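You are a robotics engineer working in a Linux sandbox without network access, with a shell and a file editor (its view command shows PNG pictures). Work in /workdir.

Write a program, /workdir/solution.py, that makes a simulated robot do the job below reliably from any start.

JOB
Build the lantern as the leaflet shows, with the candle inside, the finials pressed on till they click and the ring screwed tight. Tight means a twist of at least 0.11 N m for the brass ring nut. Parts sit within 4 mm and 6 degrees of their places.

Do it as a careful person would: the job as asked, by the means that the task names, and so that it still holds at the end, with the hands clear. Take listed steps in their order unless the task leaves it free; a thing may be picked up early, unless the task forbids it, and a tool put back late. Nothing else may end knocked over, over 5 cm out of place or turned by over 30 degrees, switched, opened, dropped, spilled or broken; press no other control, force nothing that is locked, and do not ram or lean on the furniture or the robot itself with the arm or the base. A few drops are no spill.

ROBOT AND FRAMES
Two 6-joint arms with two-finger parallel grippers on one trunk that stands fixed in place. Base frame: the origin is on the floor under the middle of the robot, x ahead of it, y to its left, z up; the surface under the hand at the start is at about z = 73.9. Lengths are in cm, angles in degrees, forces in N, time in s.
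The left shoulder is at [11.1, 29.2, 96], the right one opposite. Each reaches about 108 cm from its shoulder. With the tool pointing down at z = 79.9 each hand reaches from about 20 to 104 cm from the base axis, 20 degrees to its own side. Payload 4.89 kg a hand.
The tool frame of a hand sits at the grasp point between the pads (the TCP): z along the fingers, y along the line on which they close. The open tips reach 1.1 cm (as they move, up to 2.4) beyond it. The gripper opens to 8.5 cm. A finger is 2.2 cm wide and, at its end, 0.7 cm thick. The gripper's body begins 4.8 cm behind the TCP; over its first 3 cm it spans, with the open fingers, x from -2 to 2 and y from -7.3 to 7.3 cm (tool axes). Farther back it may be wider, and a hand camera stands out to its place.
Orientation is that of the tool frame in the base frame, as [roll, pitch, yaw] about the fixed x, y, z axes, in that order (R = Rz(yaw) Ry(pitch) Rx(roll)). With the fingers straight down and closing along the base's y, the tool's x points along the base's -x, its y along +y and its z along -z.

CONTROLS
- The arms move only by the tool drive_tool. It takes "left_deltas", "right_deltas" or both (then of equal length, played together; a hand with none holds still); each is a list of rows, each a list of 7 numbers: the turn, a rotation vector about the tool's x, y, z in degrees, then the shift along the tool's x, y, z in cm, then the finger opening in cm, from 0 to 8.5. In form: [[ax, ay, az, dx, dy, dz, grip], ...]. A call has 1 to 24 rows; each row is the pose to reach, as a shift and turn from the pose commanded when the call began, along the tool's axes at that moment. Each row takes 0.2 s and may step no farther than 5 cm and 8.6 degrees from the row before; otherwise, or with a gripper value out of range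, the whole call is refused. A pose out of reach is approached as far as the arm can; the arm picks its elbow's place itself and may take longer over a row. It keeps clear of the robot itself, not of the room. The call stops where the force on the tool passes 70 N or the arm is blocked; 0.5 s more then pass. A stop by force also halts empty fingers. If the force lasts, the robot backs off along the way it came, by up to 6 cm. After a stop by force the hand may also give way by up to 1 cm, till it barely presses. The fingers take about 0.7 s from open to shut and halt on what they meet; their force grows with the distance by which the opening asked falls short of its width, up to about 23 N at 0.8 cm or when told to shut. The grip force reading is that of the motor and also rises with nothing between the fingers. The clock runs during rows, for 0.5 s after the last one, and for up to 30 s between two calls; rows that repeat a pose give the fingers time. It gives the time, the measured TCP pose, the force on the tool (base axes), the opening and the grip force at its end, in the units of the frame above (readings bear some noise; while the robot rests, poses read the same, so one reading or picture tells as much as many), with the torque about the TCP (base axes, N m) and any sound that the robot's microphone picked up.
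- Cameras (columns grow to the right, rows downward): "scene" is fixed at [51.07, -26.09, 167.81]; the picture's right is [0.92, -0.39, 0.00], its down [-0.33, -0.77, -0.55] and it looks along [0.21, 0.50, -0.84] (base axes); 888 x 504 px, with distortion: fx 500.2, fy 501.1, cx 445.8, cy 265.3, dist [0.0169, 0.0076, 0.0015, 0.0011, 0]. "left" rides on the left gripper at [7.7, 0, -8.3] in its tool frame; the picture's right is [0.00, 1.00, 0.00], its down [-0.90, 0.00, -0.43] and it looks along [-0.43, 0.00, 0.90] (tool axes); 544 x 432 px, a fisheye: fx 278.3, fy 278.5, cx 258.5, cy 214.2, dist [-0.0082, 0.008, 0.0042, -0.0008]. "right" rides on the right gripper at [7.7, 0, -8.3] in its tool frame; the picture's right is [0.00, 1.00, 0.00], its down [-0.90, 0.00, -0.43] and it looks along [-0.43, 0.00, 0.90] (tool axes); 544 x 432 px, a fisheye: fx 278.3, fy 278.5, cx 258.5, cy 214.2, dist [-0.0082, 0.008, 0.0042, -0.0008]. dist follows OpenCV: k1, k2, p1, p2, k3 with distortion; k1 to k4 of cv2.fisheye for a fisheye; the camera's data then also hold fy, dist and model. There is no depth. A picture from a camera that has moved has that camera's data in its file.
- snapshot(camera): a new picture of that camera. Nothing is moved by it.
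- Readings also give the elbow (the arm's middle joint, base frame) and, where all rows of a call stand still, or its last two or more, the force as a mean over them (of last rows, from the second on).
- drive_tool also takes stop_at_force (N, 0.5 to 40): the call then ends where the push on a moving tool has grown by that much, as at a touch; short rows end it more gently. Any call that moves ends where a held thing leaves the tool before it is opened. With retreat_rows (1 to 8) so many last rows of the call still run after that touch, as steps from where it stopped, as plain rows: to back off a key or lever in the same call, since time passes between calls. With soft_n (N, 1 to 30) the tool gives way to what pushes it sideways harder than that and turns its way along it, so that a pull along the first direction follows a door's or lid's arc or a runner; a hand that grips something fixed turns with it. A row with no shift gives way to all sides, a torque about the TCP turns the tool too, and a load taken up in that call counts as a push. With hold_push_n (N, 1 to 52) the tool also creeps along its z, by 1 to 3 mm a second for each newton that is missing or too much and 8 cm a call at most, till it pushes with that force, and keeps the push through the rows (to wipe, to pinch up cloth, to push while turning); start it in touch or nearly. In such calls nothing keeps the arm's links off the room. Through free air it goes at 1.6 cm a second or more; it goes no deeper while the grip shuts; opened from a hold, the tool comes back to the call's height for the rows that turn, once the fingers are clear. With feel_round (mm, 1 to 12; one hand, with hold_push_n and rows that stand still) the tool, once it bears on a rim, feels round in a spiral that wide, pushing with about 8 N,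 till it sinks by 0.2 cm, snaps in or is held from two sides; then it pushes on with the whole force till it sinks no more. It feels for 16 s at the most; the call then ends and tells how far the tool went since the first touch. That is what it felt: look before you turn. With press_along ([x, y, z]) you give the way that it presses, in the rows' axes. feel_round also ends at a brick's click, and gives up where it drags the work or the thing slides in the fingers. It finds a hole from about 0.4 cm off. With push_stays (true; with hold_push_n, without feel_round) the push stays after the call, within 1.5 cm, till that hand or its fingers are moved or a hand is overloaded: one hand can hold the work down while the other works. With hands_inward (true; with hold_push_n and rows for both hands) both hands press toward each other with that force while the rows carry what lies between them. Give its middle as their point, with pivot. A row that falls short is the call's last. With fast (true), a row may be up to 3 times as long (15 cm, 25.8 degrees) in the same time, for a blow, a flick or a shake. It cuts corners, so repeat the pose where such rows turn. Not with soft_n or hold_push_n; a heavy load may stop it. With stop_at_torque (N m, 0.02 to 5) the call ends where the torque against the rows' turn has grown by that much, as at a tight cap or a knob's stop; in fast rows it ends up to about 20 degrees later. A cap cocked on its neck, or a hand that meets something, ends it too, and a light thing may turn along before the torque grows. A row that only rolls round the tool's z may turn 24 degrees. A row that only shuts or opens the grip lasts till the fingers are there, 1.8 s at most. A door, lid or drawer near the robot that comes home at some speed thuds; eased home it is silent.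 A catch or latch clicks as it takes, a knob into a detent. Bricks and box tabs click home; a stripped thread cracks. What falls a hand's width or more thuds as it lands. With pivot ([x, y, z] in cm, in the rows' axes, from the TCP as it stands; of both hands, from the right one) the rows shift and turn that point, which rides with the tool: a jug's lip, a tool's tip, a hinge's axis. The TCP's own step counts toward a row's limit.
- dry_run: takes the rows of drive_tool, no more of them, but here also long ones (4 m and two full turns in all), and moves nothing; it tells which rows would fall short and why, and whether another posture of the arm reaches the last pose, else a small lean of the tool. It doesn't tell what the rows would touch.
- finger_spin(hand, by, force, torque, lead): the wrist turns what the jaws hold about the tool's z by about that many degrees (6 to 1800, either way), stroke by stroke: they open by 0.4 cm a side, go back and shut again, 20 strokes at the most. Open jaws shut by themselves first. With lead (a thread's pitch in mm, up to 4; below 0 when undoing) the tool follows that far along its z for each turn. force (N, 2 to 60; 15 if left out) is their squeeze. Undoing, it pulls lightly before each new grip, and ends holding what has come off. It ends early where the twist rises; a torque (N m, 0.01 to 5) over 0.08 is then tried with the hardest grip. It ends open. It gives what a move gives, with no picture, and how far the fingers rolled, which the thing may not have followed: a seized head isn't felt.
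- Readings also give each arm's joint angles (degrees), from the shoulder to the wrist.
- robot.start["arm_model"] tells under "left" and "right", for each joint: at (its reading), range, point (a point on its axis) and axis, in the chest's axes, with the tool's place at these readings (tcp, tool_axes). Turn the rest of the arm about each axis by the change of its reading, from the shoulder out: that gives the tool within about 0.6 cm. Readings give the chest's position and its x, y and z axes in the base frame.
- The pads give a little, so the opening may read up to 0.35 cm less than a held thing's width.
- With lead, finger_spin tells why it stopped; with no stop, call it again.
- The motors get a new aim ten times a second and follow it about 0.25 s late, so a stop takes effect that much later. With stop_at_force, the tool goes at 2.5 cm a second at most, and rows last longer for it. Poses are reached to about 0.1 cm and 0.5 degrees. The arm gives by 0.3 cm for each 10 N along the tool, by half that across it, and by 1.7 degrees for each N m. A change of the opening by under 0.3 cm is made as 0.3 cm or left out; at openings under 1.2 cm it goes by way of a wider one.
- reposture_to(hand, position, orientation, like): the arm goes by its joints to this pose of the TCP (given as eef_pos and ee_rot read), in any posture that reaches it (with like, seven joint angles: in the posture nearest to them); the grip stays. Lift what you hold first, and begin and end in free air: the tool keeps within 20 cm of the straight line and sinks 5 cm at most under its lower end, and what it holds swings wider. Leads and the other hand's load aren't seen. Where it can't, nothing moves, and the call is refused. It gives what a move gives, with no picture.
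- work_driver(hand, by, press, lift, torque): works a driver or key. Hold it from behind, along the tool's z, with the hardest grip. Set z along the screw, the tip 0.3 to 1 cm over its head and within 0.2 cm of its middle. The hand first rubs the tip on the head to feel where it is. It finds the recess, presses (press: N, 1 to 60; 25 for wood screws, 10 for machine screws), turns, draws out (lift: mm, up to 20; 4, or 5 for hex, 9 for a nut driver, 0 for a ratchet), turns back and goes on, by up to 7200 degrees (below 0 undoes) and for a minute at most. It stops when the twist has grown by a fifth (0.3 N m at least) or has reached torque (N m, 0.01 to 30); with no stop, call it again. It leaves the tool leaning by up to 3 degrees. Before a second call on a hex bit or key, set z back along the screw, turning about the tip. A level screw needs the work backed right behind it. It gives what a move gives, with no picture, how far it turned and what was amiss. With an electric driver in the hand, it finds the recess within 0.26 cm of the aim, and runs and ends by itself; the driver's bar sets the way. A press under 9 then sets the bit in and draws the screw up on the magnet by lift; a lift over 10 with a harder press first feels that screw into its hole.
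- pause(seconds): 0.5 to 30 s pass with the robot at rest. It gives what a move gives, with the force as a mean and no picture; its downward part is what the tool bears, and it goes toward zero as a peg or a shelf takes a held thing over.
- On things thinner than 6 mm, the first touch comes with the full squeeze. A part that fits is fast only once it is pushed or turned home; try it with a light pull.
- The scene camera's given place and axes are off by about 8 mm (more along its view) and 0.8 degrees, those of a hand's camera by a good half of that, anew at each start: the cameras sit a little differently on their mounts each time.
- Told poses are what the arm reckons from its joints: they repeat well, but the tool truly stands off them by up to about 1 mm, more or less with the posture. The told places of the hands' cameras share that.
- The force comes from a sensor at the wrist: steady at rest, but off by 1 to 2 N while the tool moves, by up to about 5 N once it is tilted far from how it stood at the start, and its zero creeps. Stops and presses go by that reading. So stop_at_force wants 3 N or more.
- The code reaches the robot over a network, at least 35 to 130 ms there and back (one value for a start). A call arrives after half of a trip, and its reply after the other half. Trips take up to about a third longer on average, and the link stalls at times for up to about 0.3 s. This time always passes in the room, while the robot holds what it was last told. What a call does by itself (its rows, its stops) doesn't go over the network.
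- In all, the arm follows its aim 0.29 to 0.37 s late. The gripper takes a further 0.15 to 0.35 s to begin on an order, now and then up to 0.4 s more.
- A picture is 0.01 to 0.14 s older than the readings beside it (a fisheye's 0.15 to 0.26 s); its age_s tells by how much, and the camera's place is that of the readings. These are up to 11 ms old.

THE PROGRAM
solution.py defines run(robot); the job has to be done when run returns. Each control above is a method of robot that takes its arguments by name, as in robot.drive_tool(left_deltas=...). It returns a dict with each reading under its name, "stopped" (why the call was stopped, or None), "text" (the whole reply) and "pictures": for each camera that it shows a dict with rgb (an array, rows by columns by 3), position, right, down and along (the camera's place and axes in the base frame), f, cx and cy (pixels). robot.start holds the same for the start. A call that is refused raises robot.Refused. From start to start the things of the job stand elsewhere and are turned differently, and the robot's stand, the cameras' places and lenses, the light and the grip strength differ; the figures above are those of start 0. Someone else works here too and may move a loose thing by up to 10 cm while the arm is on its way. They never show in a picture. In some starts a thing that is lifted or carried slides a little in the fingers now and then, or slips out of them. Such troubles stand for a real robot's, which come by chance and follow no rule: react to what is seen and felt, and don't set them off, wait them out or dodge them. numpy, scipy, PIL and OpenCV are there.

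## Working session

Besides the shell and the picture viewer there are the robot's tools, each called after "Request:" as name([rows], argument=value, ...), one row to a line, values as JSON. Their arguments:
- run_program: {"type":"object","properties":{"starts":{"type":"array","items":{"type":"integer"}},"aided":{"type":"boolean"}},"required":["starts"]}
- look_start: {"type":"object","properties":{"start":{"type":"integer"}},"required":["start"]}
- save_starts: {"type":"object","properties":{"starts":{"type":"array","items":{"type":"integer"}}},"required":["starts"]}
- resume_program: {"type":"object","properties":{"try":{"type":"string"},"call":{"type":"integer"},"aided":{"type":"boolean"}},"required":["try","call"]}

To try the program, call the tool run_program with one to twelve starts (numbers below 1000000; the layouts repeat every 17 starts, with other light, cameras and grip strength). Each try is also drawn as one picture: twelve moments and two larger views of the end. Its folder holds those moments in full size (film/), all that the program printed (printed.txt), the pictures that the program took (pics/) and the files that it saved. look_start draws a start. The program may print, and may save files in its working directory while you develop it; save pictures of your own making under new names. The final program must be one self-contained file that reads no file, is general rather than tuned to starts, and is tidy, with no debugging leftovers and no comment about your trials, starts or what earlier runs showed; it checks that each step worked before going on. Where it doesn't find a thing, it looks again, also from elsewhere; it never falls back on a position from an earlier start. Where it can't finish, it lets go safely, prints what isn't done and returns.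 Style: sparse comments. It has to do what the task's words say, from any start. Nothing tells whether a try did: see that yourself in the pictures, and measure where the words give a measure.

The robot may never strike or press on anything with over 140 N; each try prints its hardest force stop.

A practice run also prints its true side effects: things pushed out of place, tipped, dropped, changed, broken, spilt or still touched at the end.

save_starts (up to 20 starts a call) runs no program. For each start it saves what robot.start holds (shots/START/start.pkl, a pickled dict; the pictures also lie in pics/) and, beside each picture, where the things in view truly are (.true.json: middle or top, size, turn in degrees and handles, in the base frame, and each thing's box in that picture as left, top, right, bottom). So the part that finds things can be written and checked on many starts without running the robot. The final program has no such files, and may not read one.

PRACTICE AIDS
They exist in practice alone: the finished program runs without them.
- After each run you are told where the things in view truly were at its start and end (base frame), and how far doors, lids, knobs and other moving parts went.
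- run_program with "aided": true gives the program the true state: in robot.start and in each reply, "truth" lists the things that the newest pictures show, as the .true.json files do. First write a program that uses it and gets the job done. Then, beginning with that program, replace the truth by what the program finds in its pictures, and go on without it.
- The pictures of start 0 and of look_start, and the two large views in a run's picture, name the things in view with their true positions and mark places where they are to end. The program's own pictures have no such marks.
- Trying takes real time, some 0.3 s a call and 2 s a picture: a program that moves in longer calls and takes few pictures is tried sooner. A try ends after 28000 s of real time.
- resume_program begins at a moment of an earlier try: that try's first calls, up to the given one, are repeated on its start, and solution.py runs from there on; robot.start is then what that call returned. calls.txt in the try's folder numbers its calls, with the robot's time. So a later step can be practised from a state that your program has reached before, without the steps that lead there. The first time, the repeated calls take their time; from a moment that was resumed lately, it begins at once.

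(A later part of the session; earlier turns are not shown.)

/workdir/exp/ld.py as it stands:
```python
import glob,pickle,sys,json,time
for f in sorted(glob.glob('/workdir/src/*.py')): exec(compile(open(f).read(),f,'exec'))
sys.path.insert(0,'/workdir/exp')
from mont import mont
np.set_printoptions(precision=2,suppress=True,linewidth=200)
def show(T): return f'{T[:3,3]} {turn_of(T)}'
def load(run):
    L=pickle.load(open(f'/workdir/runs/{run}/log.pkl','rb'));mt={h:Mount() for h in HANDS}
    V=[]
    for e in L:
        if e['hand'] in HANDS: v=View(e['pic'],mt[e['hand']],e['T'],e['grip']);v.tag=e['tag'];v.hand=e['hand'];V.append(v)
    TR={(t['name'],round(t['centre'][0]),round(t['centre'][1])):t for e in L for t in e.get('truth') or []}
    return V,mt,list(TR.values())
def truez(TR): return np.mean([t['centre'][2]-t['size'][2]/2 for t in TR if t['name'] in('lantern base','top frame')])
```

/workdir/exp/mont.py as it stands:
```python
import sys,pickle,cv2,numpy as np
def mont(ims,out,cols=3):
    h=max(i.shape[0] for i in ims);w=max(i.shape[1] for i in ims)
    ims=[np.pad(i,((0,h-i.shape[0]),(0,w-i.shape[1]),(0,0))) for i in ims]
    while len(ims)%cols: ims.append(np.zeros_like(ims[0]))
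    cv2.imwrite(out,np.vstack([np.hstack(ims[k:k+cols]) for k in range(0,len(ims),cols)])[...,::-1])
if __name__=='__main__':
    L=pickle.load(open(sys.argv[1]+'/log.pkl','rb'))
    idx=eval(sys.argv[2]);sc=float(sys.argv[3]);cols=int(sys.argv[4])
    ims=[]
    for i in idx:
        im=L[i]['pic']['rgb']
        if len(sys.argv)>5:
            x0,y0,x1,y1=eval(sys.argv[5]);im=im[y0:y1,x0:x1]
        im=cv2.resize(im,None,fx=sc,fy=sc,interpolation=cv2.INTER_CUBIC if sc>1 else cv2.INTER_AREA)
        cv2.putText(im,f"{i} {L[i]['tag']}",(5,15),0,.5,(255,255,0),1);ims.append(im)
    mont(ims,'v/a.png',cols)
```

Request:
run_program(starts=[268,269,270,271,272,273,274,275,276,277,278,279])

```text
start 268: the program ran to its end; ended at 1056 s after 460 calls; force stops 0; side effects: none; picture: runs/057_start268/film.png
truly, at the start (base frame, cm): lantern base middle [87.0, 24.3, 75.1], turned -173.0 degrees; grooved post middle [83.2, 59.4, 81.6], turned -79.0 degrees; lantern panel middle [86.3, -4.4, 80.0], turned -18.0 degrees; grooved post middle [84.2, 53.9, 81.6], turned 101.0 degrees; lantern panel middle [84.8, -8.8, 80.0], turned -18.0 degrees; grooved post middle [85.3, 48.4, 81.6], turned 11.0 degrees; lantern panel middle [83.4, -13.2, 80.0], turned -18.0 degrees; grooved post middle [86.3, 42.9, 81.6], turned -169.0 degrees; lantern panel middle [82.0, -17.5, 80.0], turned -18.0 degrees; battery candle middle [68.8, 38.4, 76.7], turned 166.0 degrees; top frame middle [71.9, 9.8, 74.4], turned -94.0 degrees; lantern roof middle [69.7, -5.7, 77.0], turned 86.0 degrees; pointed finial middle [67.1, 58.9, 74.7], turned 45.0 degrees; pointed finial middle [74.5, 21.3, 74.7], turned 77.0 degrees; pointed finial middle [62.0, 55.4, 74.7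], turned 156.0 degrees; pointed finial middle [59.3, 39.2, 74.7], turned 121.0 degrees
truly, at the end (base frame, cm): lantern base middle [87.0, 24.4, 75.1], turned -173.0 degrees; grooved post middle [82.1, 28.2, 82.2], turned -83.0 degrees; lantern panel middle [91.5, 24.9, 81.8], turned -83.0 degrees; grooved post middle [90.9, 29.3, 82.2], turned -173.0 degrees; lantern panel middle [87.6, 20.0, 81.8], turned 6.0 degrees; grooved post middle [83.2, 19.5, 82.2], turned 6.0 degrees; lantern panel middle [86.5, 28.8, 81.8], turned 6.0 degrees; grooved post middle [92.0, 20.5, 82.2], turned 97.0 degrees; lantern panel middle [82.6, 23.8, 81.8], turned 97.0 degrees; top frame middle [87.1, 24.3, 88.0], turned -83.0 degrees; lantern roof middle [87.0, 24.3, 90.8], turned 7.0 degrees; pointed finial middle [83.2, 19.5, 89.9], turned -149.0 degrees; pointed finial middle [90.9, 29.3, 89.9], turned 143.0 degrees; pointed finial middle [82.1, 28.2, 89.9], turned -135.0 degrees; pointed finial middle [92.0, 20.5, 89.9], turned -142.0 degrees; brass ring nut middle [87.0, 24.3, 95.1], turned 106.0 degrees
Setback: a part slipped out of the fingers.
Setback: the finial is not where it was.
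The lantern is built.

start 269: the program ran to its end; ended at 1039 s after 442 calls; force stops 0; side effects: none; picture: runs/057_start269/film.png
truly, at the start (base frame, cm): lantern base middle [79.5, 9.5, 74.5], turned -20.0 degrees; grooved post middle [85.7, 44.9, 81.0], turned -72.0 degrees; lantern panel middle [93.5, -12.1, 79.4], turned 0.0 degrees; grooved post middle [87.4, 39.6, 81.0], turned 108.0 degrees; lantern panel middle [93.5, -16.7, 79.4], turned 0.0 degrees; grooved post middle [89.0, 34.3, 81.0], turned 18.0 degrees; lantern panel middle [93.5, -21.3, 79.4], turned 0.0 degrees; grooved post middle [90.7, 28.9, 81.0], turned -162.0 degrees; lantern panel middle [93.5, -25.9, 79.4], turned 0.0 degrees; battery candle middle [71.7, 42.3, 76.1], turned -145.0 degrees; top frame middle [72.6, -10.8, 73.8], turned -108.0 degrees; lantern roof middle [78.6, -30.7, 76.3], turned -133.0 degrees; pointed finial middle [70.5, 22.2, 74.1], turned 116.0 degrees; pointed finial middle [87.3, 51.1, 74.1], turned -120.0 degrees; pointed finial middle [71.1, 32.4, 74.1], turned 106.0 degrees; pointed finial middle [84.5, -3.3, 74.1], turned 179.0 degrees
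truly, at the end (base frame, cm): lantern base middle [75.9, 4.5, 74.5], turned 161.0 degrees; grooved post middle [70.3, 1.8, 81.6], turned -20.0 degrees; lantern panel middle [71.7, 5.9, 81.2], turned 70.0 degrees; grooved post middle [78.6, -1.1, 81.6], turned 71.0 degrees; lantern panel middle [74.5, 0.4, 81.2], turned -19.0 degrees; grooved post middle [73.2, 10.1, 81.6], turned -107.0 degrees; lantern panel middle [77.4, 8.7, 81.2], turned -19.0 degrees; grooved post middle [81.5, 7.3, 81.6], turned 161.0 degrees; lantern panel middle [80.1, 3.2, 81.2], turned 71.0 degrees; battery candle middle [75.9, 4.5, 77.1], turned -19.0 degrees; top frame middle [75.9, 4.6, 87.4], turned -19.0 degrees; lantern roof middle [75.9, 4.6, 90.1], turned -18.0 degrees; pointed finial middle [78.6, -1.1, 89.3], turned -159.0 degrees; pointed finial middle [73.2, 10.1, 89.3], turned 65.0 degrees; pointed finial middle [70.3, 1.8, 89.3], turned -158.0 degrees; pointed finial middle [81.5, 7.3, 89.3], turned 137.0 degrees
The lantern is built.

start 270: the program ran to its end; ended at 1208 s after 514 calls; force stops 0; side effects: none; picture: runs/057_start270/film.png
truly, at the start (base frame, cm): lantern base middle [75.5, 32.8, 75.3], turned -70.0 degrees; grooved post middle [93.7, 39.2, 81.8], turned -107.0 degrees; lantern panel middle [88.2, -13.2, 80.2], turned 12.0 degrees; grooved post middle [92.1, 33.8, 81.8], turned 73.0 degrees; lantern panel middle [89.2, -17.7, 80.2], turned 12.0 degrees; grooved post middle [90.4, 28.5, 81.8], turned -17.0 degrees; lantern panel middle [90.1, -22.2, 80.2], turned 12.0 degrees; grooved post middle [88.8, 23.1, 81.8], turned 163.0 degrees; lantern panel middle [91.0, -26.7, 80.2], turned 12.0 degrees; battery candle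 middle [74.9, 2.4, 76.9], turned 134.0 degrees; top frame middle [73.9, -19.9, 74.6], turned 159.0 degrees; lantern roof middle [74.1, -43.2, 77.2], turned -119.0 degrees; pointed finial middle [70.4, 15.9, 74.9], turned 114.0 degrees; pointed finial middle [76.3, 11.6, 74.9], turned -142.0 degrees; pointed finial middle [102.1, 33.0, 74.9], turned 124.0 degrees; pointed finial middle [87.0, -4.9, 74.9], turned -46.0 degrees
truly, at the end (base frame, cm): lantern base middle [72.7, -15.0, 75.3], turned 130.0 degrees; grooved post middle [79.0, -15.6, 82.4], turned 130.0 degrees; lantern panel middle [76.2, -12.2, 82.0], turned -51.0 degrees; grooved post middle [73.3, -8.8, 82.4], turned -140.0 degrees; lantern panel middle [70.0, -11.6, 82.0], turned 40.0 degrees; grooved post middle [72.2, -21.2, 82.4], turned 39.0 degrees; lantern panel middle [69.4, -17.8, 82.0], turned -51.0 degrees; grooved post middle [66.5, -14.4, 82.4], turned -50.0 degrees; lantern panel middle [75.6, -18.3, 82.0], turned 40.0 degrees; battery candle middle [72.7, -15.0, 77.9], turned -106.0 degrees; top frame middle [72.8, -14.9, 88.2], turned 129.0 degrees; lantern roof middle [72.8, -14.9, 91.0], turned -141.0 degrees; pointed finial middle [73.3, -8.8, 90.1], turned 122.0 degrees; pointed finial middle [78.9, -15.6, 90.1], turned 126.0 degrees; pointed finial middle [66.6, -14.4, 90.1], turned -172.0 degrees; pointed finial middle [72.2, -21.2, 90.1], turned -53.0 degrees
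Setback: the base is not where it was.
Setback: a part slipped out of the fingers.
The lantern is built.

start 271: the program ran to its end; ended at 981 s after 417 calls; force stops 0; side effects: none; picture: runs/057_start271/film.png
truly, at the start (base frame, cm): lantern base middle [93.4, 21.7, 74.8], turned 0.0 degrees; grooved post middle [96.7, 53.5, 81.3], turned -102.0 degrees; lantern panel middle [90.2, -8.3, 79.7], turned 2.0 degrees; grooved post middle [95.5, 48.0, 81.3], turned 78.0 degrees; lantern panel middle [90.3, -12.9, 79.7], turned 2.0 degrees; grooved post middle [94.4, 42.5, 81.3], turned -12.0 degrees; lantern panel middle [90.4, -17.5, 79.7], turned 2.0 degrees; grooved post middle [93.3, 37.0, 81.3], turned 168.0 degrees; lantern panel middle [90.6, -22.1, 79.7], turned 2.0 degrees; battery candle middle [78.7, 33.4, 76.4], turned -10.0 degrees; top frame middle [74.4, 9.6, 74.1], turned 20.0 degrees; lantern roof middle [95.4, 5.3, 76.6], turned -113.0 degrees; pointed finial middle [78.3, 48.1, 74.4], turned -53.0 degrees; pointed finial middle [77.3, 55.9, 74.4], turned 27.0 degrees; pointed finial middle [72.6, 26.5, 74.4], turned 137.0 degrees; pointed finial middle [83.4, 35.2, 74.4], turned 110.0 degrees
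truly, at the end (base frame, cm): lantern base middle [76.0, -8.1, 74.8], turned 89.0 degrees; grooved post middle [80.4, -12.5, 81.9], turned 88.0 degrees; lantern panel middle [71.6, -7.9, 81.5], turned 89.0 degrees; grooved post middle [71.6, -12.4, 81.9], turned -1.0 degrees; lantern panel middle [75.9, -12.4, 81.5], turned -1.0 degrees; grooved post middle [71.7, -3.6, 81.9], turned -91.0 degrees; lantern panel middle [76.1, -3.6, 81.5], turned -1.0 degrees; grooved post middle [80.5, -3.7, 81.9], turned 179.0 degrees; lantern panel middle [80.5, -8.1, 81.5], turned -91.0 degrees; top frame middle [76.1, -8.0, 87.7], turned 89.0 degrees; lantern roof middle [76.2, -7.9, 90.4], turned 180.0 degrees; pointed finial middle [80.6, -3.7, 89.6], turned 106.0 degrees; pointed finial middle [71.5, -12.4, 89.6], turned -172.0 degrees; pointed finial middle [71.7, -3.6, 89.5], turned -161.0 degrees; pointed finial middle [80.4, -12.5, 89.6], turned -175.0 degrees; brass ring nut middle [76.2, -7.9, 94.7], turned 85.0 degrees
The lantern is built.

start 272: the program ran to its end; ended at 1163 s after 508 calls; force stops 0; side effects: none; picture: runs/057_start272/film.png
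truly, at the start (base frame, cm): lantern base middle [85.6, 26.1, 75.3], turned -173.0 degrees; grooved post middle [81.6, 58.8, 81.8], turned -79.0 degrees; lantern panel middle [89.0, 12.5, 80.2], turned 15.0 degrees; grooved post middle [82.7, 53.3, 81.8], turned 101.0 degrees; lantern panel middle [90.1, 8.1, 80.2], turned 15.0 degrees; grooved post middle [83.7, 47.8, 81.8], turned 11.0 degrees; lantern panel middle [91.3, 3.6, 80.2], turned 15.0 degrees; grooved post middle [84.8, 42.3, 81.8], turned -169.0 degrees; lantern panel middle [92.4, -0.8, 80.2], turned 15.0 degrees; battery candle middle [70.1, 14.1, 76.9], turned -36.0 degrees; top frame middle [74.2, 1.7, 74.6], turned 113.0 degrees; lantern roof middle [79.9, -15.1, 77.1], turned -82.0 degrees; pointed finial middle [70.2, 38.0, 74.9], turned 72.0 degrees; pointed finial middle [63.5, 46.0, 74.9], turned -179.0 degrees; pointed finial middle [74.8, 42.6, 74.9], turned -132.0 degrees; pointed finial middle [68.6, 57.2, 74.9], turned 92.0 degrees
truly, at the end (base frame, cm): lantern base middle [71.3, 19.6, 75.3], turned -39.0 degrees; grooved post middle [72.0, 13.4, 82.4], turned 51.0 degrees; lantern panel middle [74.1, 23.0, 82.0], turned 142.0 degrees; grooved post middle [65.1, 18.9, 82.4], turned -40.0 degrees; lantern panel middle [68.5, 16.1, 82.0], turned 141.0 degrees; grooved post middle [77.5, 20.3, 82.4], turned 141.0 degrees; battery candle middle [71.3, 19.5, 77.9], turned -126.0 degrees; top frame middle [71.4, 19.6, 88.2], turned 51.0 degrees; lantern roof middle [71.4, 19.6, 90.9], turned 143.0 degrees; pointed finial middle [77.5, 20.3, 90.1], turned 56.0 degrees; pointed finial middle [65.1, 18.9, 90.1], turned -133.0 degrees; pointed finial middle [70.6, 25.8, 90.1], turned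 68.0 degrees; pointed finial middle [72.0, 13.4, 90.1], turned -149.0 degrees; brass ring nut middle [71.4, 19.6, 95.2], turned 103.0 degrees
Setback: a part slipped out of the fingers.
The lantern is built.

start 273: the program ran to its end; ended at 1002 s after 437 calls; force stops 0; side effects: none; picture: runs/057_start273/film.png
truly, at the start (base frame, cm): lantern base middle [77.6, -45.3, 74.6], turned -127.0 degrees; grooved post middle [99.1, -17.7, 81.1], turned -127.0 degrees; lantern panel middle [68.7, -53.7, 79.5], turned -36.0 degrees; grooved post middle [95.8, -22.2, 81.1], turned 53.0 degrees; lantern panel middle [66.0, -57.5, 79.5], turned -36.0 degrees; grooved post middle [92.4, -26.7, 81.1], turned -37.0 degrees; lantern panel middle [63.3, -61.2, 79.5], turned -36.0 degrees; grooved post middle [89.0, -31.1, 81.1], turned 143.0 degrees; lantern panel middle [60.6, -64.9, 79.5], turned -36.0 degrees; battery candle middle [99.3, -2.0, 76.2], turned 102.0 degrees; top frame middle [50.1, -49.0, 73.9], turned -53.0 degrees; lantern roof middle [42.9, -69.8, 76.5], turned 164.0 degrees; pointed finial middle [66.8, -39.5, 74.3], turned -133.0 degrees; pointed finial middle [88.5, -15.5, 74.3], turned 135.0 degrees; pointed finial middle [82.0, -27.1, 74.3], turned 96.0 degrees; pointed finial middle [92.3, -37.5, 74.3], turned -128.0 degrees
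truly, at the end (base frame, cm): lantern base middle [64.8, -82.7, 74.6], turned 98.0 degrees; grooved post middle [59.9, -78.9, 81.7], turned -82.0 degrees; lantern panel middle [60.4, -83.2, 81.3], turned -83.0 degrees; grooved post middle [61.0, -87.7, 81.7], turned 8.0 degrees; lantern panel middle [64.3, -78.3, 81.3], turned -173.0 degrees; grooved post middle [68.6, -77.8, 81.7], turned -173.0 degrees; lantern panel middle [65.3, -87.1, 81.3], turned -173.0 degrees; grooved post middle [69.7, -86.6, 81.7], turned 97.0 degrees; lantern panel middle [69.2, -82.2, 81.3], turned -83.0 degrees; battery candle middle [64.8, -82.8, 77.2], turned -94.0 degrees; top frame middle [64.8, -82.7, 87.5], turned 7.0 degrees; lantern roof middle [64.8, -82.7, 90.3], turned -174.0 degrees; pointed finial middle [61.0, -87.7, 89.4], turned -120.0 degrees; pointed finial middle [69.7, -86.6, 89.4], turned -121.0 degrees; pointed finial middle [68.6, -77.8, 89.4], turned 104.0 degrees; pointed finial middle [59.9, -78.9, 89.4], turned 18.0 degrees
Setback: the fingers missed the finial.
The lantern is built.

start 274: the program ran to its end; ended at 1012 s after 436 calls; force stops 0; side effects: none; picture: runs/057_start274/film.png
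truly, at the start (base frame, cm): lantern base middle [79.9, -3.1, 76.0], turned 14.0 degrees; grooved post middle [82.4, 32.4, 82.5], turned -72.0 degrees; lantern panel middle [86.5, -29.4, 80.9], turned -26.0 degrees; grooved post middle [84.2, 27.1, 82.5], turned 108.0 degrees; lantern panel middle [84.5, -33.6, 80.9], turned -26.0 degrees; grooved post middle [85.9, 21.8, 82.5], turned 18.0 degrees; lantern panel middle [82.5, -37.7, 80.9], turned -26.0 degrees; grooved post middle [87.7, 16.5, 82.5], turned -162.0 degrees; lantern panel middle [80.5, -41.9, 80.9], turned -26.0 degrees; battery candle middle [59.0, -18.5, 77.7], turned 170.0 degrees; top frame middle [68.5, -25.1, 75.3], turned 168.0 degrees; lantern roof middle [61.6, -39.9, 77.9], turned 104.0 degrees; pointed finial middle [72.3, 11.5, 75.7], turned -97.0 degrees; pointed finial middle [60.6, -2.1, 75.7], turned 112.0 degrees; pointed finial middle [100.1, 34.9, 75.7], turned 148.0 degrees; pointed finial middle [90.8, 7.9, 75.7], turned -3.0 degrees
truly, at the end (base frame, cm): lantern base middle [79.9, -3.0, 76.0], turned 14.0 degrees; grooved post middle [85.3, -6.2, 83.2], turned 103.0 degrees; lantern panel middle [84.2, -2.0, 82.7], turned 104.0 degrees; grooved post middle [74.6, 0.2, 83.2], turned -76.0 degrees; lantern panel middle [75.6, -4.0, 82.7], turned -77.0 degrees; grooved post middle [76.7, -8.3, 83.2], turned 14.0 degrees; lantern panel middle [78.9, 1.3, 82.7], turned 13.0 degrees; grooved post middle [83.1, 2.3, 83.2], turned -166.0 degrees; lantern panel middle [81.0, -7.3, 82.7], turned 13.0 degrees; battery candle middle [79.9, -3.0, 78.7], turned 148.0 degrees; top frame middle [80.0, -3.0, 89.0], turned -167.0 degrees; lantern roof middle [80.0, -3.1, 91.7],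 turned 104.0 degrees; pointed finial middle [76.7, -8.4, 90.8], turned -157.0 degrees; pointed finial middle [85.3, -6.2, 90.8], turned -132.0 degrees; pointed finial middle [74.6, 0.2, 90.8], turned 169.0 degrees; pointed finial middle [83.1, 2.3, 90.8], turned 109.0 degrees
The lantern is built.

start 275: the program ran to its end; ended at 989 s after 431 calls; force stops 0; side effects: none; picture: runs/057_start275/film.png
truly, at the start (base frame, cm): lantern base middle [88.0, 6.3, 75.7], turned 83.0 degrees; grooved post middle [89.2, 48.1, 82.2], turned -97.0 degrees; lantern panel middle [92.1, -12.5, 80.6], turned -3.0 degrees; grooved post middle [88.5, 42.6, 82.2], turned 83.0 degrees; lantern panel middle [91.9, -17.1, 80.6], turned -3.0 degrees; grooved post middle [87.9, 37.0, 82.2], turned -7.0 degrees; lantern panel middle [91.7, -21.7, 80.6], turned -3.0 degrees; grooved post middle [87.2, 31.5, 82.2], turned 173.0 degrees; lantern panel middle [91.5, -26.3, 80.6], turned -3.0 degrees; battery candle middle [74.0, 19.6, 77.3], turned 51.0 degrees; top frame middle [74.8, -14.6, 75.0], turned -158.0 degrees; lantern roof middle [75.6, -36.0, 77.5], turned -92.0 degrees; pointed finial middle [78.9, 35.7, 75.3], turned -48.0 degrees; pointed finial middle [74.3, 39.0, 75.3], turned -111.0 degrees; pointed finial middle [97.4, 49.7, 75.3], turned 89.0 degrees; pointed finial middle [84.8, 23.0, 75.3], turned 137.0 degrees
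truly, at the end (base frame, cm): lantern base middle [74.6, 3.1, 75.7], turned -179.0 degrees; grooved post middle [70.2, 7.5, 82.8], turned -89.0 degrees; lantern panel middle [70.2, 3.2, 82.4], turned -90.0 degrees; grooved post middle [79.1, -1.3, 82.8], turned 90.0 degrees; lantern panel middle [74.6, 7.5, 82.4], turned 0.0 degrees; grooved post middle [79.0, 7.5, 82.8], turned -179.0 degrees; lantern panel middle [74.7, -1.3, 82.4], turned 0.0 degrees; grooved post middle [70.2, -1.3, 82.8], turned 1.0 degrees; lantern panel middle [79.0, 3.1, 82.4], turned -90.0 degrees; battery candle middle [74.6, 3.1, 78.3], turned -100.0 degrees; top frame middle [74.6, 3.1, 88.6], turned 0.0 degrees; lantern roof middle [74.6, 3.2, 91.3], turned -90.0 degrees; pointed finial middle [79.1, -1.3, 90.5], turned -171.0 degrees; pointed finial middle [79.0, 7.5, 90.5], turned 143.0 degrees; pointed finial middle [70.2, 7.5, 90.5], turned -174.0 degrees; pointed finial middle [70.2, -1.3, 90.5], turned -177.0 degrees
The lantern is built.

start 276: the program ran to its end; ended at 1069 s after 464 calls; force stops 0; side effects: none; picture: runs/057_start276/film.png
truly, at the start (base frame, cm): lantern base middle [80.1, 9.6, 75.4], turned -135.0 degrees; grooved post middle [90.0, 41.6, 81.9], turned -101.0 degrees; lantern panel middle [86.1, -12.6, 80.3], turned -1.0 degrees; grooved post middle [89.0, 36.1, 81.9], turned 79.0 degrees; lantern panel middle [86.1, -17.2, 80.3], turned -1.0 degrees; grooved post middle [87.9, 30.6, 81.9], turned -11.0 degrees; lantern panel middle [86.0, -21.8, 80.3], turned -1.0 degrees; grooved post middle [86.9, 25.1, 81.9], turned 169.0 degrees; lantern panel middle [86.0, -26.4, 80.3], turned -1.0 degrees; battery candle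 middle [98.8, 33.7, 77.0], turned 133.0 degrees; top frame middle [71.3, -8.8, 74.7], turned 176.0 degrees; lantern roof middle [69.1, -28.4, 77.2], turned 71.0 degrees; pointed finial middle [74.0, 50.4, 75.0], turned 119.0 degrees; pointed finial middle [67.2, 54.3, 75.0], turned -82.0 degrees; pointed finial middle [77.4, 39.4, 75.0], turned 39.0 degrees; pointed finial middle [72.2, 26.8, 75.0], turned 137.0 degrees
truly, at the end (base frame, cm): lantern base middle [71.4, 7.6, 75.4], turned 86.0 degrees; grooved post middle [67.3, 12.3, 82.5], turned -92.0 degrees; lantern panel middle [75.8, 7.3, 82.1], turned -94.0 degrees; grooved post middle [66.7, 3.5, 82.5], turned -5.0 degrees; lantern panel middle [71.7, 12.0, 82.1], turned 176.0 degrees; lantern panel middle [71.1, 3.1, 82.1], turned 176.0 degrees; grooved post middle [75.4, 2.9, 82.5], turned 86.0 degrees; lantern panel middle [67.0, 7.8, 82.1], turned -94.0 degrees; battery candle middle [71.3, 7.6, 78.0], turned 13.0 degrees; top frame middle [71.4, 7.5, 88.3], turned -94.0 degrees; lantern roof middle [71.4, 7.4, 91.1], turned -93.0 degrees; pointed finial middle [66.7, 3.5, 90.2], turned 172.0 degrees; pointed finial middle [76.0, 11.7, 90.2], turned 67.0 degrees; pointed finial middle [67.3, 12.3, 90.2], turned 77.0 degrees; pointed finial middle [75.4, 2.9, 90.2], turned -146.0 degrees; brass ring nut middle [71.4, 7.4, 95.3], turned 91.0 degrees
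Setback: the finial is not where it was.
The lantern is built.

start 277: the program ran to its end; ended at 1076 s after 457 calls; force stops 0; side effects: none; picture: runs/057_start277/film.png
truly, at the start (base frame, cm): lantern base middle [90.3, 11.9, 74.7], turned -91.0 degrees; grooved post middle [94.6, 47.5, 81.2], turned -107.0 degrees; lantern panel middle [93.4, -11.4, 79.6], turned 6.0 degrees; grooved post middle [93.0, 42.2, 81.2], turned 73.0 degrees; lantern panel middle [93.8, -16.0, 79.6], turned 6.0 degrees; grooved post middle [91.4, 36.8, 81.2], turned -17.0 degrees; lantern panel middle [94.3, -20.5, 79.6], turned 6.0 degrees; grooved post middle [89.8, 31.4, 81.2], turned 163.0 degrees; lantern panel middle [94.7, -25.1, 79.6], turned 6.0 degrees; battery candle middle [86.3, 0.0, 76.3], turned 166.0 degrees; top frame middle [72.5, 2.2, 74.0], turned 21.0 degrees; lantern roof middle [80.6, -21.6, 76.6], turned 13.0 degrees; pointed finial middle [72.2, 14.9, 74.4], turned 148.0 degrees; pointed finial middle [75.3, 44.1, 74.4], turned 22.0 degrees; pointed finial middle [83.6, 40.7, 74.4], turned 25.0 degrees; pointed finial middle [81.5, 22.6, 74.4], turned 137.0 degrees
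truly, at the end (base frame, cm): lantern base middle [76.9, -2.0, 74.7], turned 46.0 degrees; grooved post middle [70.7, -2.0, 81.8], turned -45.0 degrees; lantern panel middle [73.8, 1.1, 81.4], turned 46.0 degrees; grooved post middle [83.2, -1.9, 81.8], turned 135.0 degrees; lantern panel middle [80.0, 1.2, 81.4], turned -44.0 degrees; grooved post middle [76.9, -8.2, 81.8], turned 44.0 degrees; lantern panel middle [73.8, -5.2, 81.4], turned -45.0 degrees; grooved post middle [76.9, 4.3, 81.8], turned -135.0 degrees; battery candle middle [76.9, -2.0, 77.3], turned 167.0 degrees; top frame middle [76.9, -2.0, 87.6], turned 45.0 degrees; lantern roof middle [76.9, -1.9, 90.4], turned 137.0 degrees; pointed finial middle [83.2, -1.9, 89.5], turned -116.0 degrees; pointed finial middle [76.9, 4.3, 89.5], turned 114.0 degrees; pointed finial middle [70.7, -2.0, 89.5], turned -175.0 degrees; pointed finial middle [76.9, -8.2, 89.5], turned -173.0 degrees; brass ring nut middle [76.9, -1.9, 94.7], turned 87.0 degrees
The lantern is built.

start 278: the program ran to its end; ended at 1030 s after 447 calls; force stops 0; side effects: none; picture: runs/057_start278/film.png
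truly, at the start (base frame, cm): lantern base middle [82.4, 22.1, 75.4], turned -85.0 degrees; grooved post middle [83.3, 52.3, 81.9], turned -74.0 degrees; lantern panel middle [90.9, -6.3, 80.3], turned 9.0 degrees; grooved post middle [84.9, 46.9, 81.9], turned 106.0 degrees; lantern panel middle [91.6, -10.8, 80.3], turned 9.0 degrees; grooved post middle [86.4, 41.5, 81.9], turned 16.0 degrees; lantern panel middle [92.2, -15.4, 80.3], turned 9.0 degrees; grooved post middle [88.0, 36.2, 81.9], turned -164.0 degrees; lantern panel middle [92.9, -19.9, 80.3], turned 9.0 degrees; battery candle middle [72.4, 37.8, 77.0], turned 177.0 degrees; top frame middle [83.6, 3.7, 74.7], turned 10.0 degrees; lantern roof middle [91.9, -29.8, 77.3], turned -58.0 degrees; pointed finial middle [90.7, 61.4, 75.1], turned -119.0 degrees; pointed finial middle [64.7, 55.7, 75.1], turned -170.0 degrees; pointed finial middle [72.6, 31.9, 75.1], turned -169.0 degrees; pointed finial middle [74.2, 4.4, 75.1], turned -16.0 degrees
truly, at the end (base frame, cm): lantern base middle [78.0, -6.5, 75.4], turned -171.0 degrees; grooved post middle [72.9, -2.8, 82.5], turned -81.0 degrees; lantern panel middle [73.5, -7.1, 82.1], turned -81.0 degrees; grooved post middle [74.2, -11.5, 82.5], turned 9.0 degrees; lantern panel middle [77.3, -2.1, 82.1], turned 9.0 degrees; grooved post middle [83.0, -10.2, 82.5], turned 100.0 degrees; lantern panel middle [78.6, -10.9, 82.1], turned 9.0 degrees; lantern panel middle [82.3, -5.8, 82.1], turned 99.0 degrees; battery candle middle [78.0, -6.5, 78.0], turned 102.0 degrees; top frame middle [77.9, -6.4, 88.3], turned -81.0 degrees; lantern roof middle [77.9, -6.4, 91.1], turned 11.0 degrees; pointed finial middle [81.6, -1.5, 90.2], turned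 120.0 degrees; pointed finial middle [74.2, -11.5, 90.2], turned 121.0 degrees; pointed finial middle [83.0, -10.2, 90.2], turned -112.0 degrees; pointed finial middle [72.9, -2.8, 90.2], turned 121.0 degrees; brass ring nut middle [77.9, -6.4, 95.4], turned 135.0 degrees
Setback: the base is not where it was.
The lantern is built.

start 279: the program ran to its end; ended at 8426 s after 3363 calls; force stops 0; side effects: none; picture: runs/057_start279/film.png
truly, at the start (base frame, cm): lantern base middle [87.7, 10.1, 75.6], turned -82.0 degrees; grooved post middle [90.5, 42.7, 82.1], turned -91.0 degrees; lantern panel middle [87.2, -14.3, 80.5], turned -15.0 degrees; grooved post middle [90.4, 37.1, 82.1], turned 89.0 degrees; lantern panel middle [86.0, -18.7, 80.5], turned -15.0 degrees; grooved post middle [90.3, 31.5, 82.1], turned -1.0 degrees; lantern panel middle [84.8, -23.2, 80.5], turned -15.0 degrees; grooved post middle [90.1, 25.9, 82.1], turned 179.0 degrees; lantern panel middle [83.7, -27.6, 80.5], turned -15.0 degrees; battery candle middle [74.0, 18.7, 77.2], turned -162.0 degrees; top frame middle [69.0, -12.9, 74.9], turned -24.0 degrees; lantern roof middle [73.4, -28.9, 77.5], turned 160.0 degrees; pointed finial middle [89.7, 52.0, 75.3], turned 117.0 degrees; pointed finial middle [105.6, 32.6, 75.3], turned -29.0 degrees; pointed finial middle [83.0, 32.1, 75.3], turned 130.0 degrees; pointed finial middle [67.3, 8.2, 75.3], turned 77.0 degrees
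truly, at the end (base frame, cm): lantern base middle [72.9, -9.4, 75.6], turned 44.0 degrees; grooved post middle [90.9, 47.6, 82.1], turned -89.0 degrees; lantern panel middle [87.2, -14.3, 80.5], turned -15.0 degrees; grooved post middle [91.1, 42.0, 82.1], turned 91.0 degrees; lantern panel middle [86.0, -18.7, 80.5], turned -15.0 degrees; grooved post middle [91.2, 36.5, 82.1], turned 1.0 degrees; lantern panel middle [84.8, -23.2, 80.5], turned -15.0 degrees; grooved post middle [91.3, 30.8, 82.1], turned -179.0 degrees; lantern panel middle [83.7, -27.6, 80.5], turned -15.0 degrees; battery candle middle [73.0, -9.4, 78.2], turned -67.0 degrees; top frame middle [76.1, 32.4, 75.5], turned 87.0 degrees; lantern roof middle [73.4, -28.9, 77.5], turned 160.0 degrees; pointed finial middle [89.7, 52.0, 75.3], turned 117.0 degrees; pointed finial middle [105.6, 32.6, 75.3], turned -29.0 degrees; pointed finial middle [86.3, 33.0, 75.3], turned 24.0 degrees; pointed finial middle [67.3, 8.2, 75.3], turned 77.0 degrees
Setback: the post rack is not where it was.
Setback: the post is not where it was.
Setback: the post is not where it was.
Setback: the post is not where it was.
Setback: the post rack is not where it was.
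Setback: the left arm fell short.
Setback: the post is not where it was.
Setback: the post is not where it was.
Setback: the left arm fell short.
Setback: the post is not where it was.
Setback: the post is not where it was.
Setback: the post is not where it was.
Setback: the post is not where it was.
Setback: the post is not where it was.
Setback: the post is not where it was.
Setback: no post is found that can be brought to its place.
Setback: the post is not where it was.
Setback: the post is not where it was.
Setback: no post is found that can be brought to its place.
Setback: no post is found that can be brought to its place.
Setback: the post is not where it was.
Setback: the post is not where it was.
Setback: the post is not where it was.
Setback: the post is not where it was.
Setback: the post is not where it was.
Setback: the post is not where it was.
Setback: no post is found that can be brought to its place.
Setback: no post is found that can be brought to its place.
Not done: 4 x post to place, 4 x panel to place, 1 x top frame to place, 4 x finial to place, 1 x roof to place, 1 x ring nut to place.
```

View /workdir/runs/057_start279/film.png

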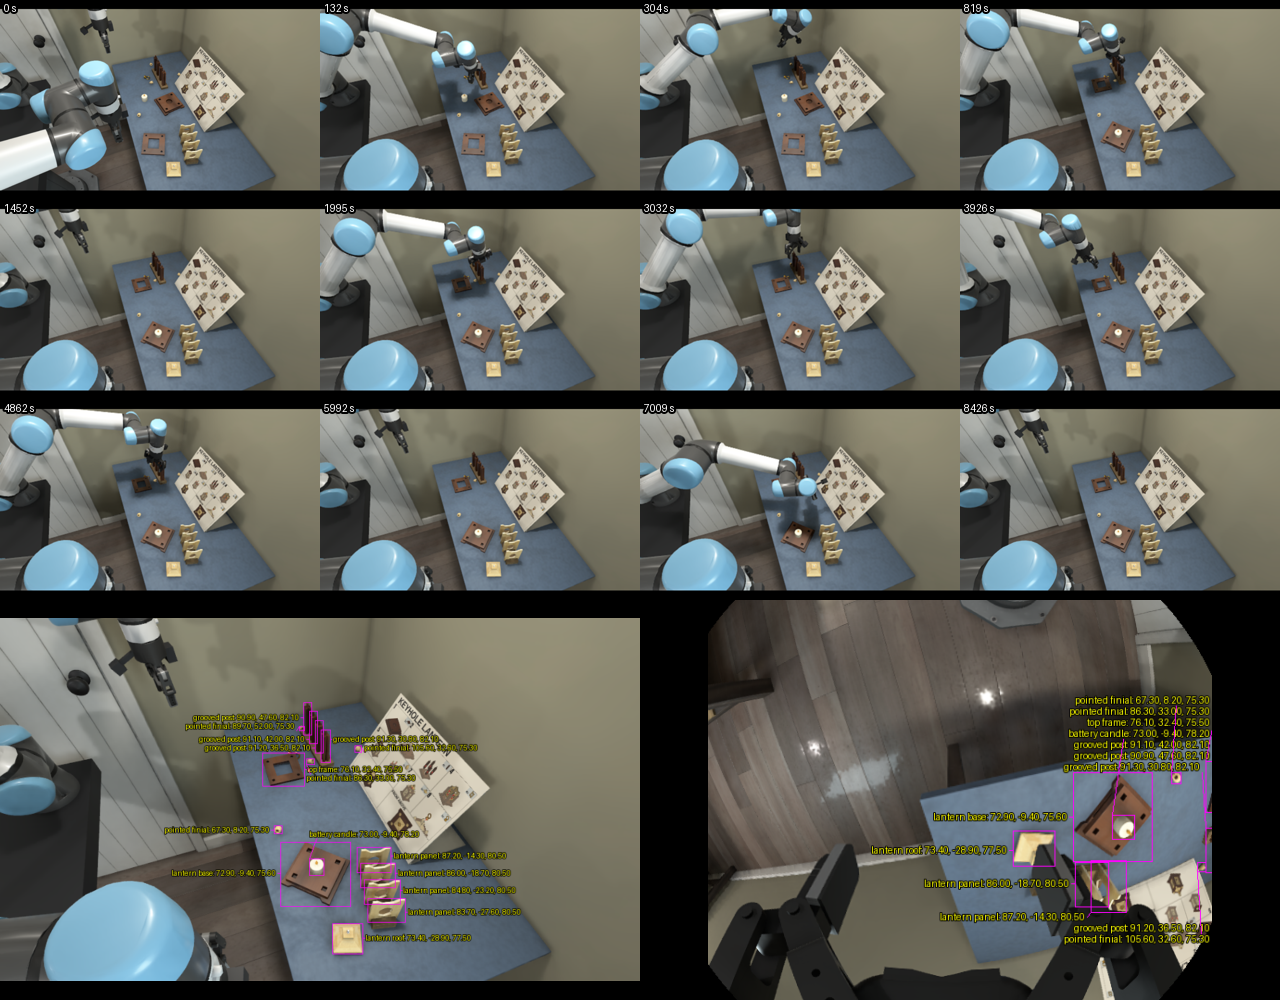

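```bash
cd /workdir && ls runs/057_start279 && ls runs/057_start279/pics | wc -l && ls runs/057_start279/pics | head -20 && sed -n 60,140p runs/057_start279/calls.txt | cut -c1-160; cat exp/mk.sh; cat exp/plot.py
```

```text
calls.txt
film
film.png
pics
printed.txt
solution.py
3230
000_left.json
000_left.png
000_right.json
000_right.png
000_scene.json
000_scene.png
003_right.json
003_right.png
006_right.json
006_right.png
008_right.json
008_right.png
011_right.json
011_right.png
015_left.json
015_left.png
017_left.json
017_left.png
020_left.json
020_left.png
60 138.1 s snapshot
61 149.7 s drive_tool
62 149.7 s snapshot
63 153.5 s drive_tool
64 153.6 s snapshot
65 157.3 s drive_tool
66 157.4 s snapshot
67 161.1 s drive_tool
68 161.2 s snapshot
69 163.8 s drive_tool
70 163.8 s snapshot
71 175.9 s drive_tool
72 175.9 s snapshot
73 179.7 s drive_tool
74 179.8 s snapshot
75 183.5 s drive_tool
76 183.6 s snapshot
77 186.5 s drive_tool
78 186.6 s snapshot
79 189.5 s drive_tool
80 189.6 s snapshot
81 202.4 s drive_tool
82 205.7 s drive_tool
83 208.2 s drive_tool
84 208.3 s snapshot
85 211.9 s drive_tool
86 211.9 s snapshot
87 214.3 s drive_tool
88 214.3 s snapshot
89 218.7 s drive_tool
90 218.8 s snapshot
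91 221.9 s drive_tool
92 224.4 s drive_tool
93 224.5 s snapshot
94 227.4 s drive_tool
95 227.5 s snapshot
96 229.7 s drive_tool
97 229.7 s snapshot
98 234.3 s drive_tool
99 234.3 s snapshot
100 239.8 s drive_tool
101 239.8 s snapshot
102 243.6 s drive_tool
103 243.8 s snapshot
104 247.3 s drive_tool
105 247.4 s snapshot
106 250.1 s drive_tool
107 250.2 s snapshot
108 253.2 s drive_tool
109 253.2 s snapshot
110 262.2 s drive_tool
111 262.3 s snapshot
112 266.1 s drive_tool
113 266.1 s snapshot
114 268.5 s drive_tool
115 268.5 s snapshot
116 273.7 s drive_tool
117 273.7 s snapshot
118 277.3 s drive_tool
119 277.4 s snapshot
120 287.5 s drive_tool
121 287.5 s snapshot
122 289.1 s drive_tool
123 289.1 s snapshot
124 290.7 s drive_tool
125 290.8 s snapshot
126 292.3 s drive_tool
127 292.4 s snapshot
128 293.9 s drive_tool
129 294.0 s snapshot
130 303.8 s drive_tool
131 303.9 s snapshot
132 306.1 s drive_tool
133 306.1 s snapshot
134 309.5 s drive_tool
135 309.6 s snapshot
136 310.6 s drive_tool
137 313.2 s drive_tool
138 314.9 s drive_tool
139 345.7 s drive_tool
140 349.8 s drive_tool
cd /workdir; (cat src/*.py; echo; echo "AID=${1:-0}"; cat exp/dev.py $2) > solution.py; python -c "import solution"
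exec(open('/workdir/exp/ld.py').read())
KINDS={k.name:k for k in (BASE,LEAFLET,*RACKS,*STEPS)}
def world(s):
    F=pickle.load(open('/workdir/exp/found.pkl','rb'))[s]
    t=Table.__new__(Table);t.doubt=0;t.pose,t.half=F['table']
    return t,[Thing(KINDS[n],P) for n,P in F['things']]
def draw(t,things,label='',S=3.2,extra=()):
    im=np.full((int(105*S),int(200*S),3),255,np.uint8)
    px=lambda p:np.c_[(90-p[:,1])*S,(135-p[:,0])*S]
    cv2.fillConvexPoly(im,cv2.convexHull(px(apply(t.pose,block(*t.half,0))).astype(np.int32)),(190,210,240))
    col=dict(dark=(90,40,20),pale=(220,170,60),white=(255,255,255),brass=(255,0,0),oak=(150,120,80))
    for a in sorted(things,key=lambda a:a.centre[2]):
        im[paint(im.shape[:2],a,px)>0]=col[a.kind.colour]
    for a in extra: cv2.polylines(im,[cv2.convexHull(px(apply(a.pose,a.kind.shape.corners)).astype(np.int32))],True,(0,160,0),1)
    for y in(-42,42): cv2.circle(im,tuple(px(np.array([[6,y]]))[0].astype(int)),int(87*S),(0,0,0),1)
    cv2.putText(im,str(label),(5,15),0,.5,(0,0,0));return im
if __name__=='__main__' and sys.argv[0].endswith('plot.py'):
    mont([draw(*world(s),s) for s in pickle.load(open('exp/found.pkl','rb'))],'v/a.png',4)
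def log(run): return pickle.load(open(f'/workdir/runs/{run}/log.pkl','rb'))
def state(e):
    t=Table.__new__(Table);t.doubt=0;t.pose,t.half=e['table'];th=[Thing(KINDS[n],P.copy()) for n,P,_ in e['things']]
    b=Bench(t,th,Bench(t,[]).home);b.built=[a for a,x in zip(th,e['things']) if x[2]];return b
def views(L,idx):
    mt={}
    for h,(P,tint) in L[-1]['mt'].items(): mt[h]=Mount();mt[h].pose,mt[h].tint=P,tint
    out=[]
    for i in idx:
        e=L[i];p=dict(e['pic']);p['rgb']=cv2.imdecode(p['rgb'],1);out.append(View(p,mt[e['hand']],e['T'],e['grip']))
    return out
def over(v,things=(),sc=1.,others=(),label='',crop=None):
    im=cv2.resize(v.picture['rgb'],None,fx=sc,fy=sc,interpolation=cv2.INTER_CUBIC if sc>1 else cv2.INTER_AREA)
    for t in things:
        for p in (v.project(apply(t.pose,Edges(v,t,others).points))+.5)*sc: cv2.circle(im,tuple(p.astype(int)),int(sc>1.5),(0,255,0),-1)
    if crop is not None:
        c=(v.project(crop[0])*sc).astype(int);r=crop[1];im=np.pad(im,((r,r),(r,r),(0,0)));c=np.clip(c,0,[im.shape[1]-2*r,im.shape[0]-2*r]);im=im[c[1]:c[1]+2*r,c[0]:c[0]+2*r].copy()
    cv2.putText(im,str(label),(4,14),0,.5,(255,255,0));return im
```

```bash
cd /workdir && cat exp/ld.py; cat runs/057_start279/pics/015_left.json; echo; ls runs/057_start279/pics | grep png | sort -n | head -110 | tr '\n' ' '; sed -n 140,230p runs/057_start279/calls.txt | tr '\n' ';'; tail -5 runs/057_start279/printed.txt
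```

```text
import glob,pickle,sys,json,time
for f in sorted(glob.glob('/workdir/src/*.py')): exec(compile(open(f).read(),f,'exec'))
sys.path.insert(0,'/workdir/exp')
from mont import mont
np.set_printoptions(precision=2,suppress=True,linewidth=200)
def show(T): return f'{T[:3,3]} {turn_of(T)}'
def load(run):
    L=pickle.load(open(f'/workdir/runs/{run}/log.pkl','rb'));mt={h:Mount() for h in HANDS}
    V=[]
    for e in L:
        if e['hand'] in HANDS: v=View(e['pic'],mt[e['hand']],e['T'],e['grip']);v.tag=e['tag'];v.hand=e['hand'];V.append(v)
    TR={(t['name'],round(t['centre'][0]),round(t['centre'][1])):t for e in L for t in e.get('truth') or []}
    return V,mt,list(TR.values())
def truez(TR): return np.mean([t['centre'][2]-t['size'][2]/2 for t in TR if t['name'] in('lantern base','top frame')])
{"position": [58.24, 27.86, 110.88], "right": [0.0142, 0.9912, -0.1311], "down": [0.78, 0.071, 0.6217], "along": [0.6257, -0.1111, -0.7722], "f": 278.3, "cx": 258.5, "cy": 214.2, "fy": 278.5, "dist": [-0.0082, 0.008, 0.0042, -0.0008], "model": "fisheye", "age_s": 0.225}
000_left.png 000_right.png 000_scene.png 003_right.png 006_right.png 008_right.png 011_right.png 015_left.png 017_left.png 020_left.png 022_left.png 028_right.png 030_right.png 033_right.png 035_right.png 041_left.png 043_left.png 046_left.png 048_left.png 051_left.png 054_left.png 056_left.png 059_left.png 061_left.png 064_left.png 067_left.png 069_left.png 072_left.png 074_left.png 076_left.png 079_left.png 081_left.png 083_left.png 086_left.png 088_left.png 091_left.png 093_left.png 095_left.png 098_left.png 100_left.png 105_right.png 107_right.png 110_right.png 112_right.png 115_left.png 118_left.png 120_left.png 122_left.png 125_left.png 127_left.png 129_left.png 131_left.png 134_left.png 136_left.png 138_left.png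 141_left.png 143_left.png 145_left.png 148_left.png 150_left.png 152_left.png 154_left.png 156_left.png 159_left.png 161_left.png 163_left.png 170_left.png 181_left.png 192_left.png 199_left.png 204_left.png 206_left.png 210_left.png 212_left.png 214_left.png 216_left.png 218_left.png 220_left.png 223_left.png 225_left.png 227_left.png 229_left.png 232_left.png 234_left.png 236_left.png 238_left.png 242_right.png 244_right.png 246_right.png 248_right.png 251_left.png 253_left.png 255_left.png 258_left.png 260_left.png 262_left.png 264_left.png 266_left.png 268_left.png 271_left.png 273_left.png 275_left.png 277_left.png 279_left.png 282_left.png 283_left.png 284_left.png 285_left.png 286_left.png 288_left.png 140 349.8 s drive_tool;141 349.9 s snapshot;142 350.8 s drive_tool;143 353.6 s drive_tool;144 356.0 s drive_tool;145 358.1 s drive_tool;146 363.5 s drive_tool;147 366.7 s drive_tool;148 368.3 s drive_tool;149 370.8 s drive_tool;150 374.3 s drive_tool;151 374.3 s snapshot;152 375.4 s drive_tool;153 377.9 s drive_tool;154 380.3 s drive_tool;155 382.4 s drive_tool;156 386.9 s drive_tool;157 391.3 s drive_tool;158 393.0 s drive_tool;159 395.5 s drive_tool;160 400.7 s drive_tool;161 400.7 s snapshot;162 401.7 s drive_tool;163 404.4 s drive_tool;164 406.2 s drive_tool;165 408.3 s drive_tool;166 412.0 s drive_tool;167 412.1 s snapshot;168 414.0 s drive_tool;169 417.7 s drive_tool;170 419.3 s drive_tool;171 421.8 s drive_tool;172 421.8 s snapshot;173 428.0 s drive_tool;174 428.1 s snapshot;175 430.3 s drive_tool;176 432.4 s drive_tool;177 432.4 s snapshot;178 435.4 s drive_tool;179 435.4 s snapshot;180 439.0 s drive_tool;181 439.1 s snapshot;182 442.6 s drive_tool;183 442.7 s snapshot;184 447.9 s drive_tool;185 447.9 s snapshot;186 451.7 s drive_tool;187 451.8 s snapshot;188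 455.5 s drive_tool;189 455.6 s snapshot;190 458.5 s drive_tool;191 458.6 s snapshot;192 461.5 s drive_tool;193 461.6 s snapshot;194 476.3 s drive_tool;195 476.3 s snapshot;196 480.1 s drive_tool;197 480.2 s snapshot;198 483.9 s drive_tool;199 484.0 s snapshot;200 487.7 s drive_tool;201 487.8 s snapshot;202 490.3 s drive_tool;203 490.4 s snapshot;204 507.4 s drive_tool;205 510.0 s drive_tool;206 510.0 s snapshot;207 513.6 s drive_tool;208 513.6 s snapshot;209 516.0 s drive_tool;210 516.0 s snapshot;211 520.4 s drive_tool;212 520.4 s snapshot;213 523.6 s drive_tool;214 526.1 s drive_tool;215 526.2 s snapshot;216 529.1 s drive_tool;217 529.2 s snapshot;218 531.3 s drive_tool;219 531.4 s snapshot;220 536.0 s drive_tool;221 536.0 s snapshot;222 543.8 s drive_tool;223 543.8 s snapshot;224 547.6 s drive_tool;225 547.6 s snapshot;226 551.4 s drive_tool;227 551.5 s snapshot;228 554.0 s drive_tool;229 554.1 s snapshot;230 557.8 s drive_tool;Setback: the post is not where it was.
Setback: the post is not where it was.
Setback: no post is found that can be brought to its place.
Setback: no post is found that can be brought to its place.
Not done: 4 x post to place, 4 x panel to place, 1 x top frame to place, 4 x finial to place, 1 x roof to place, 1 x ring nut to place.
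```

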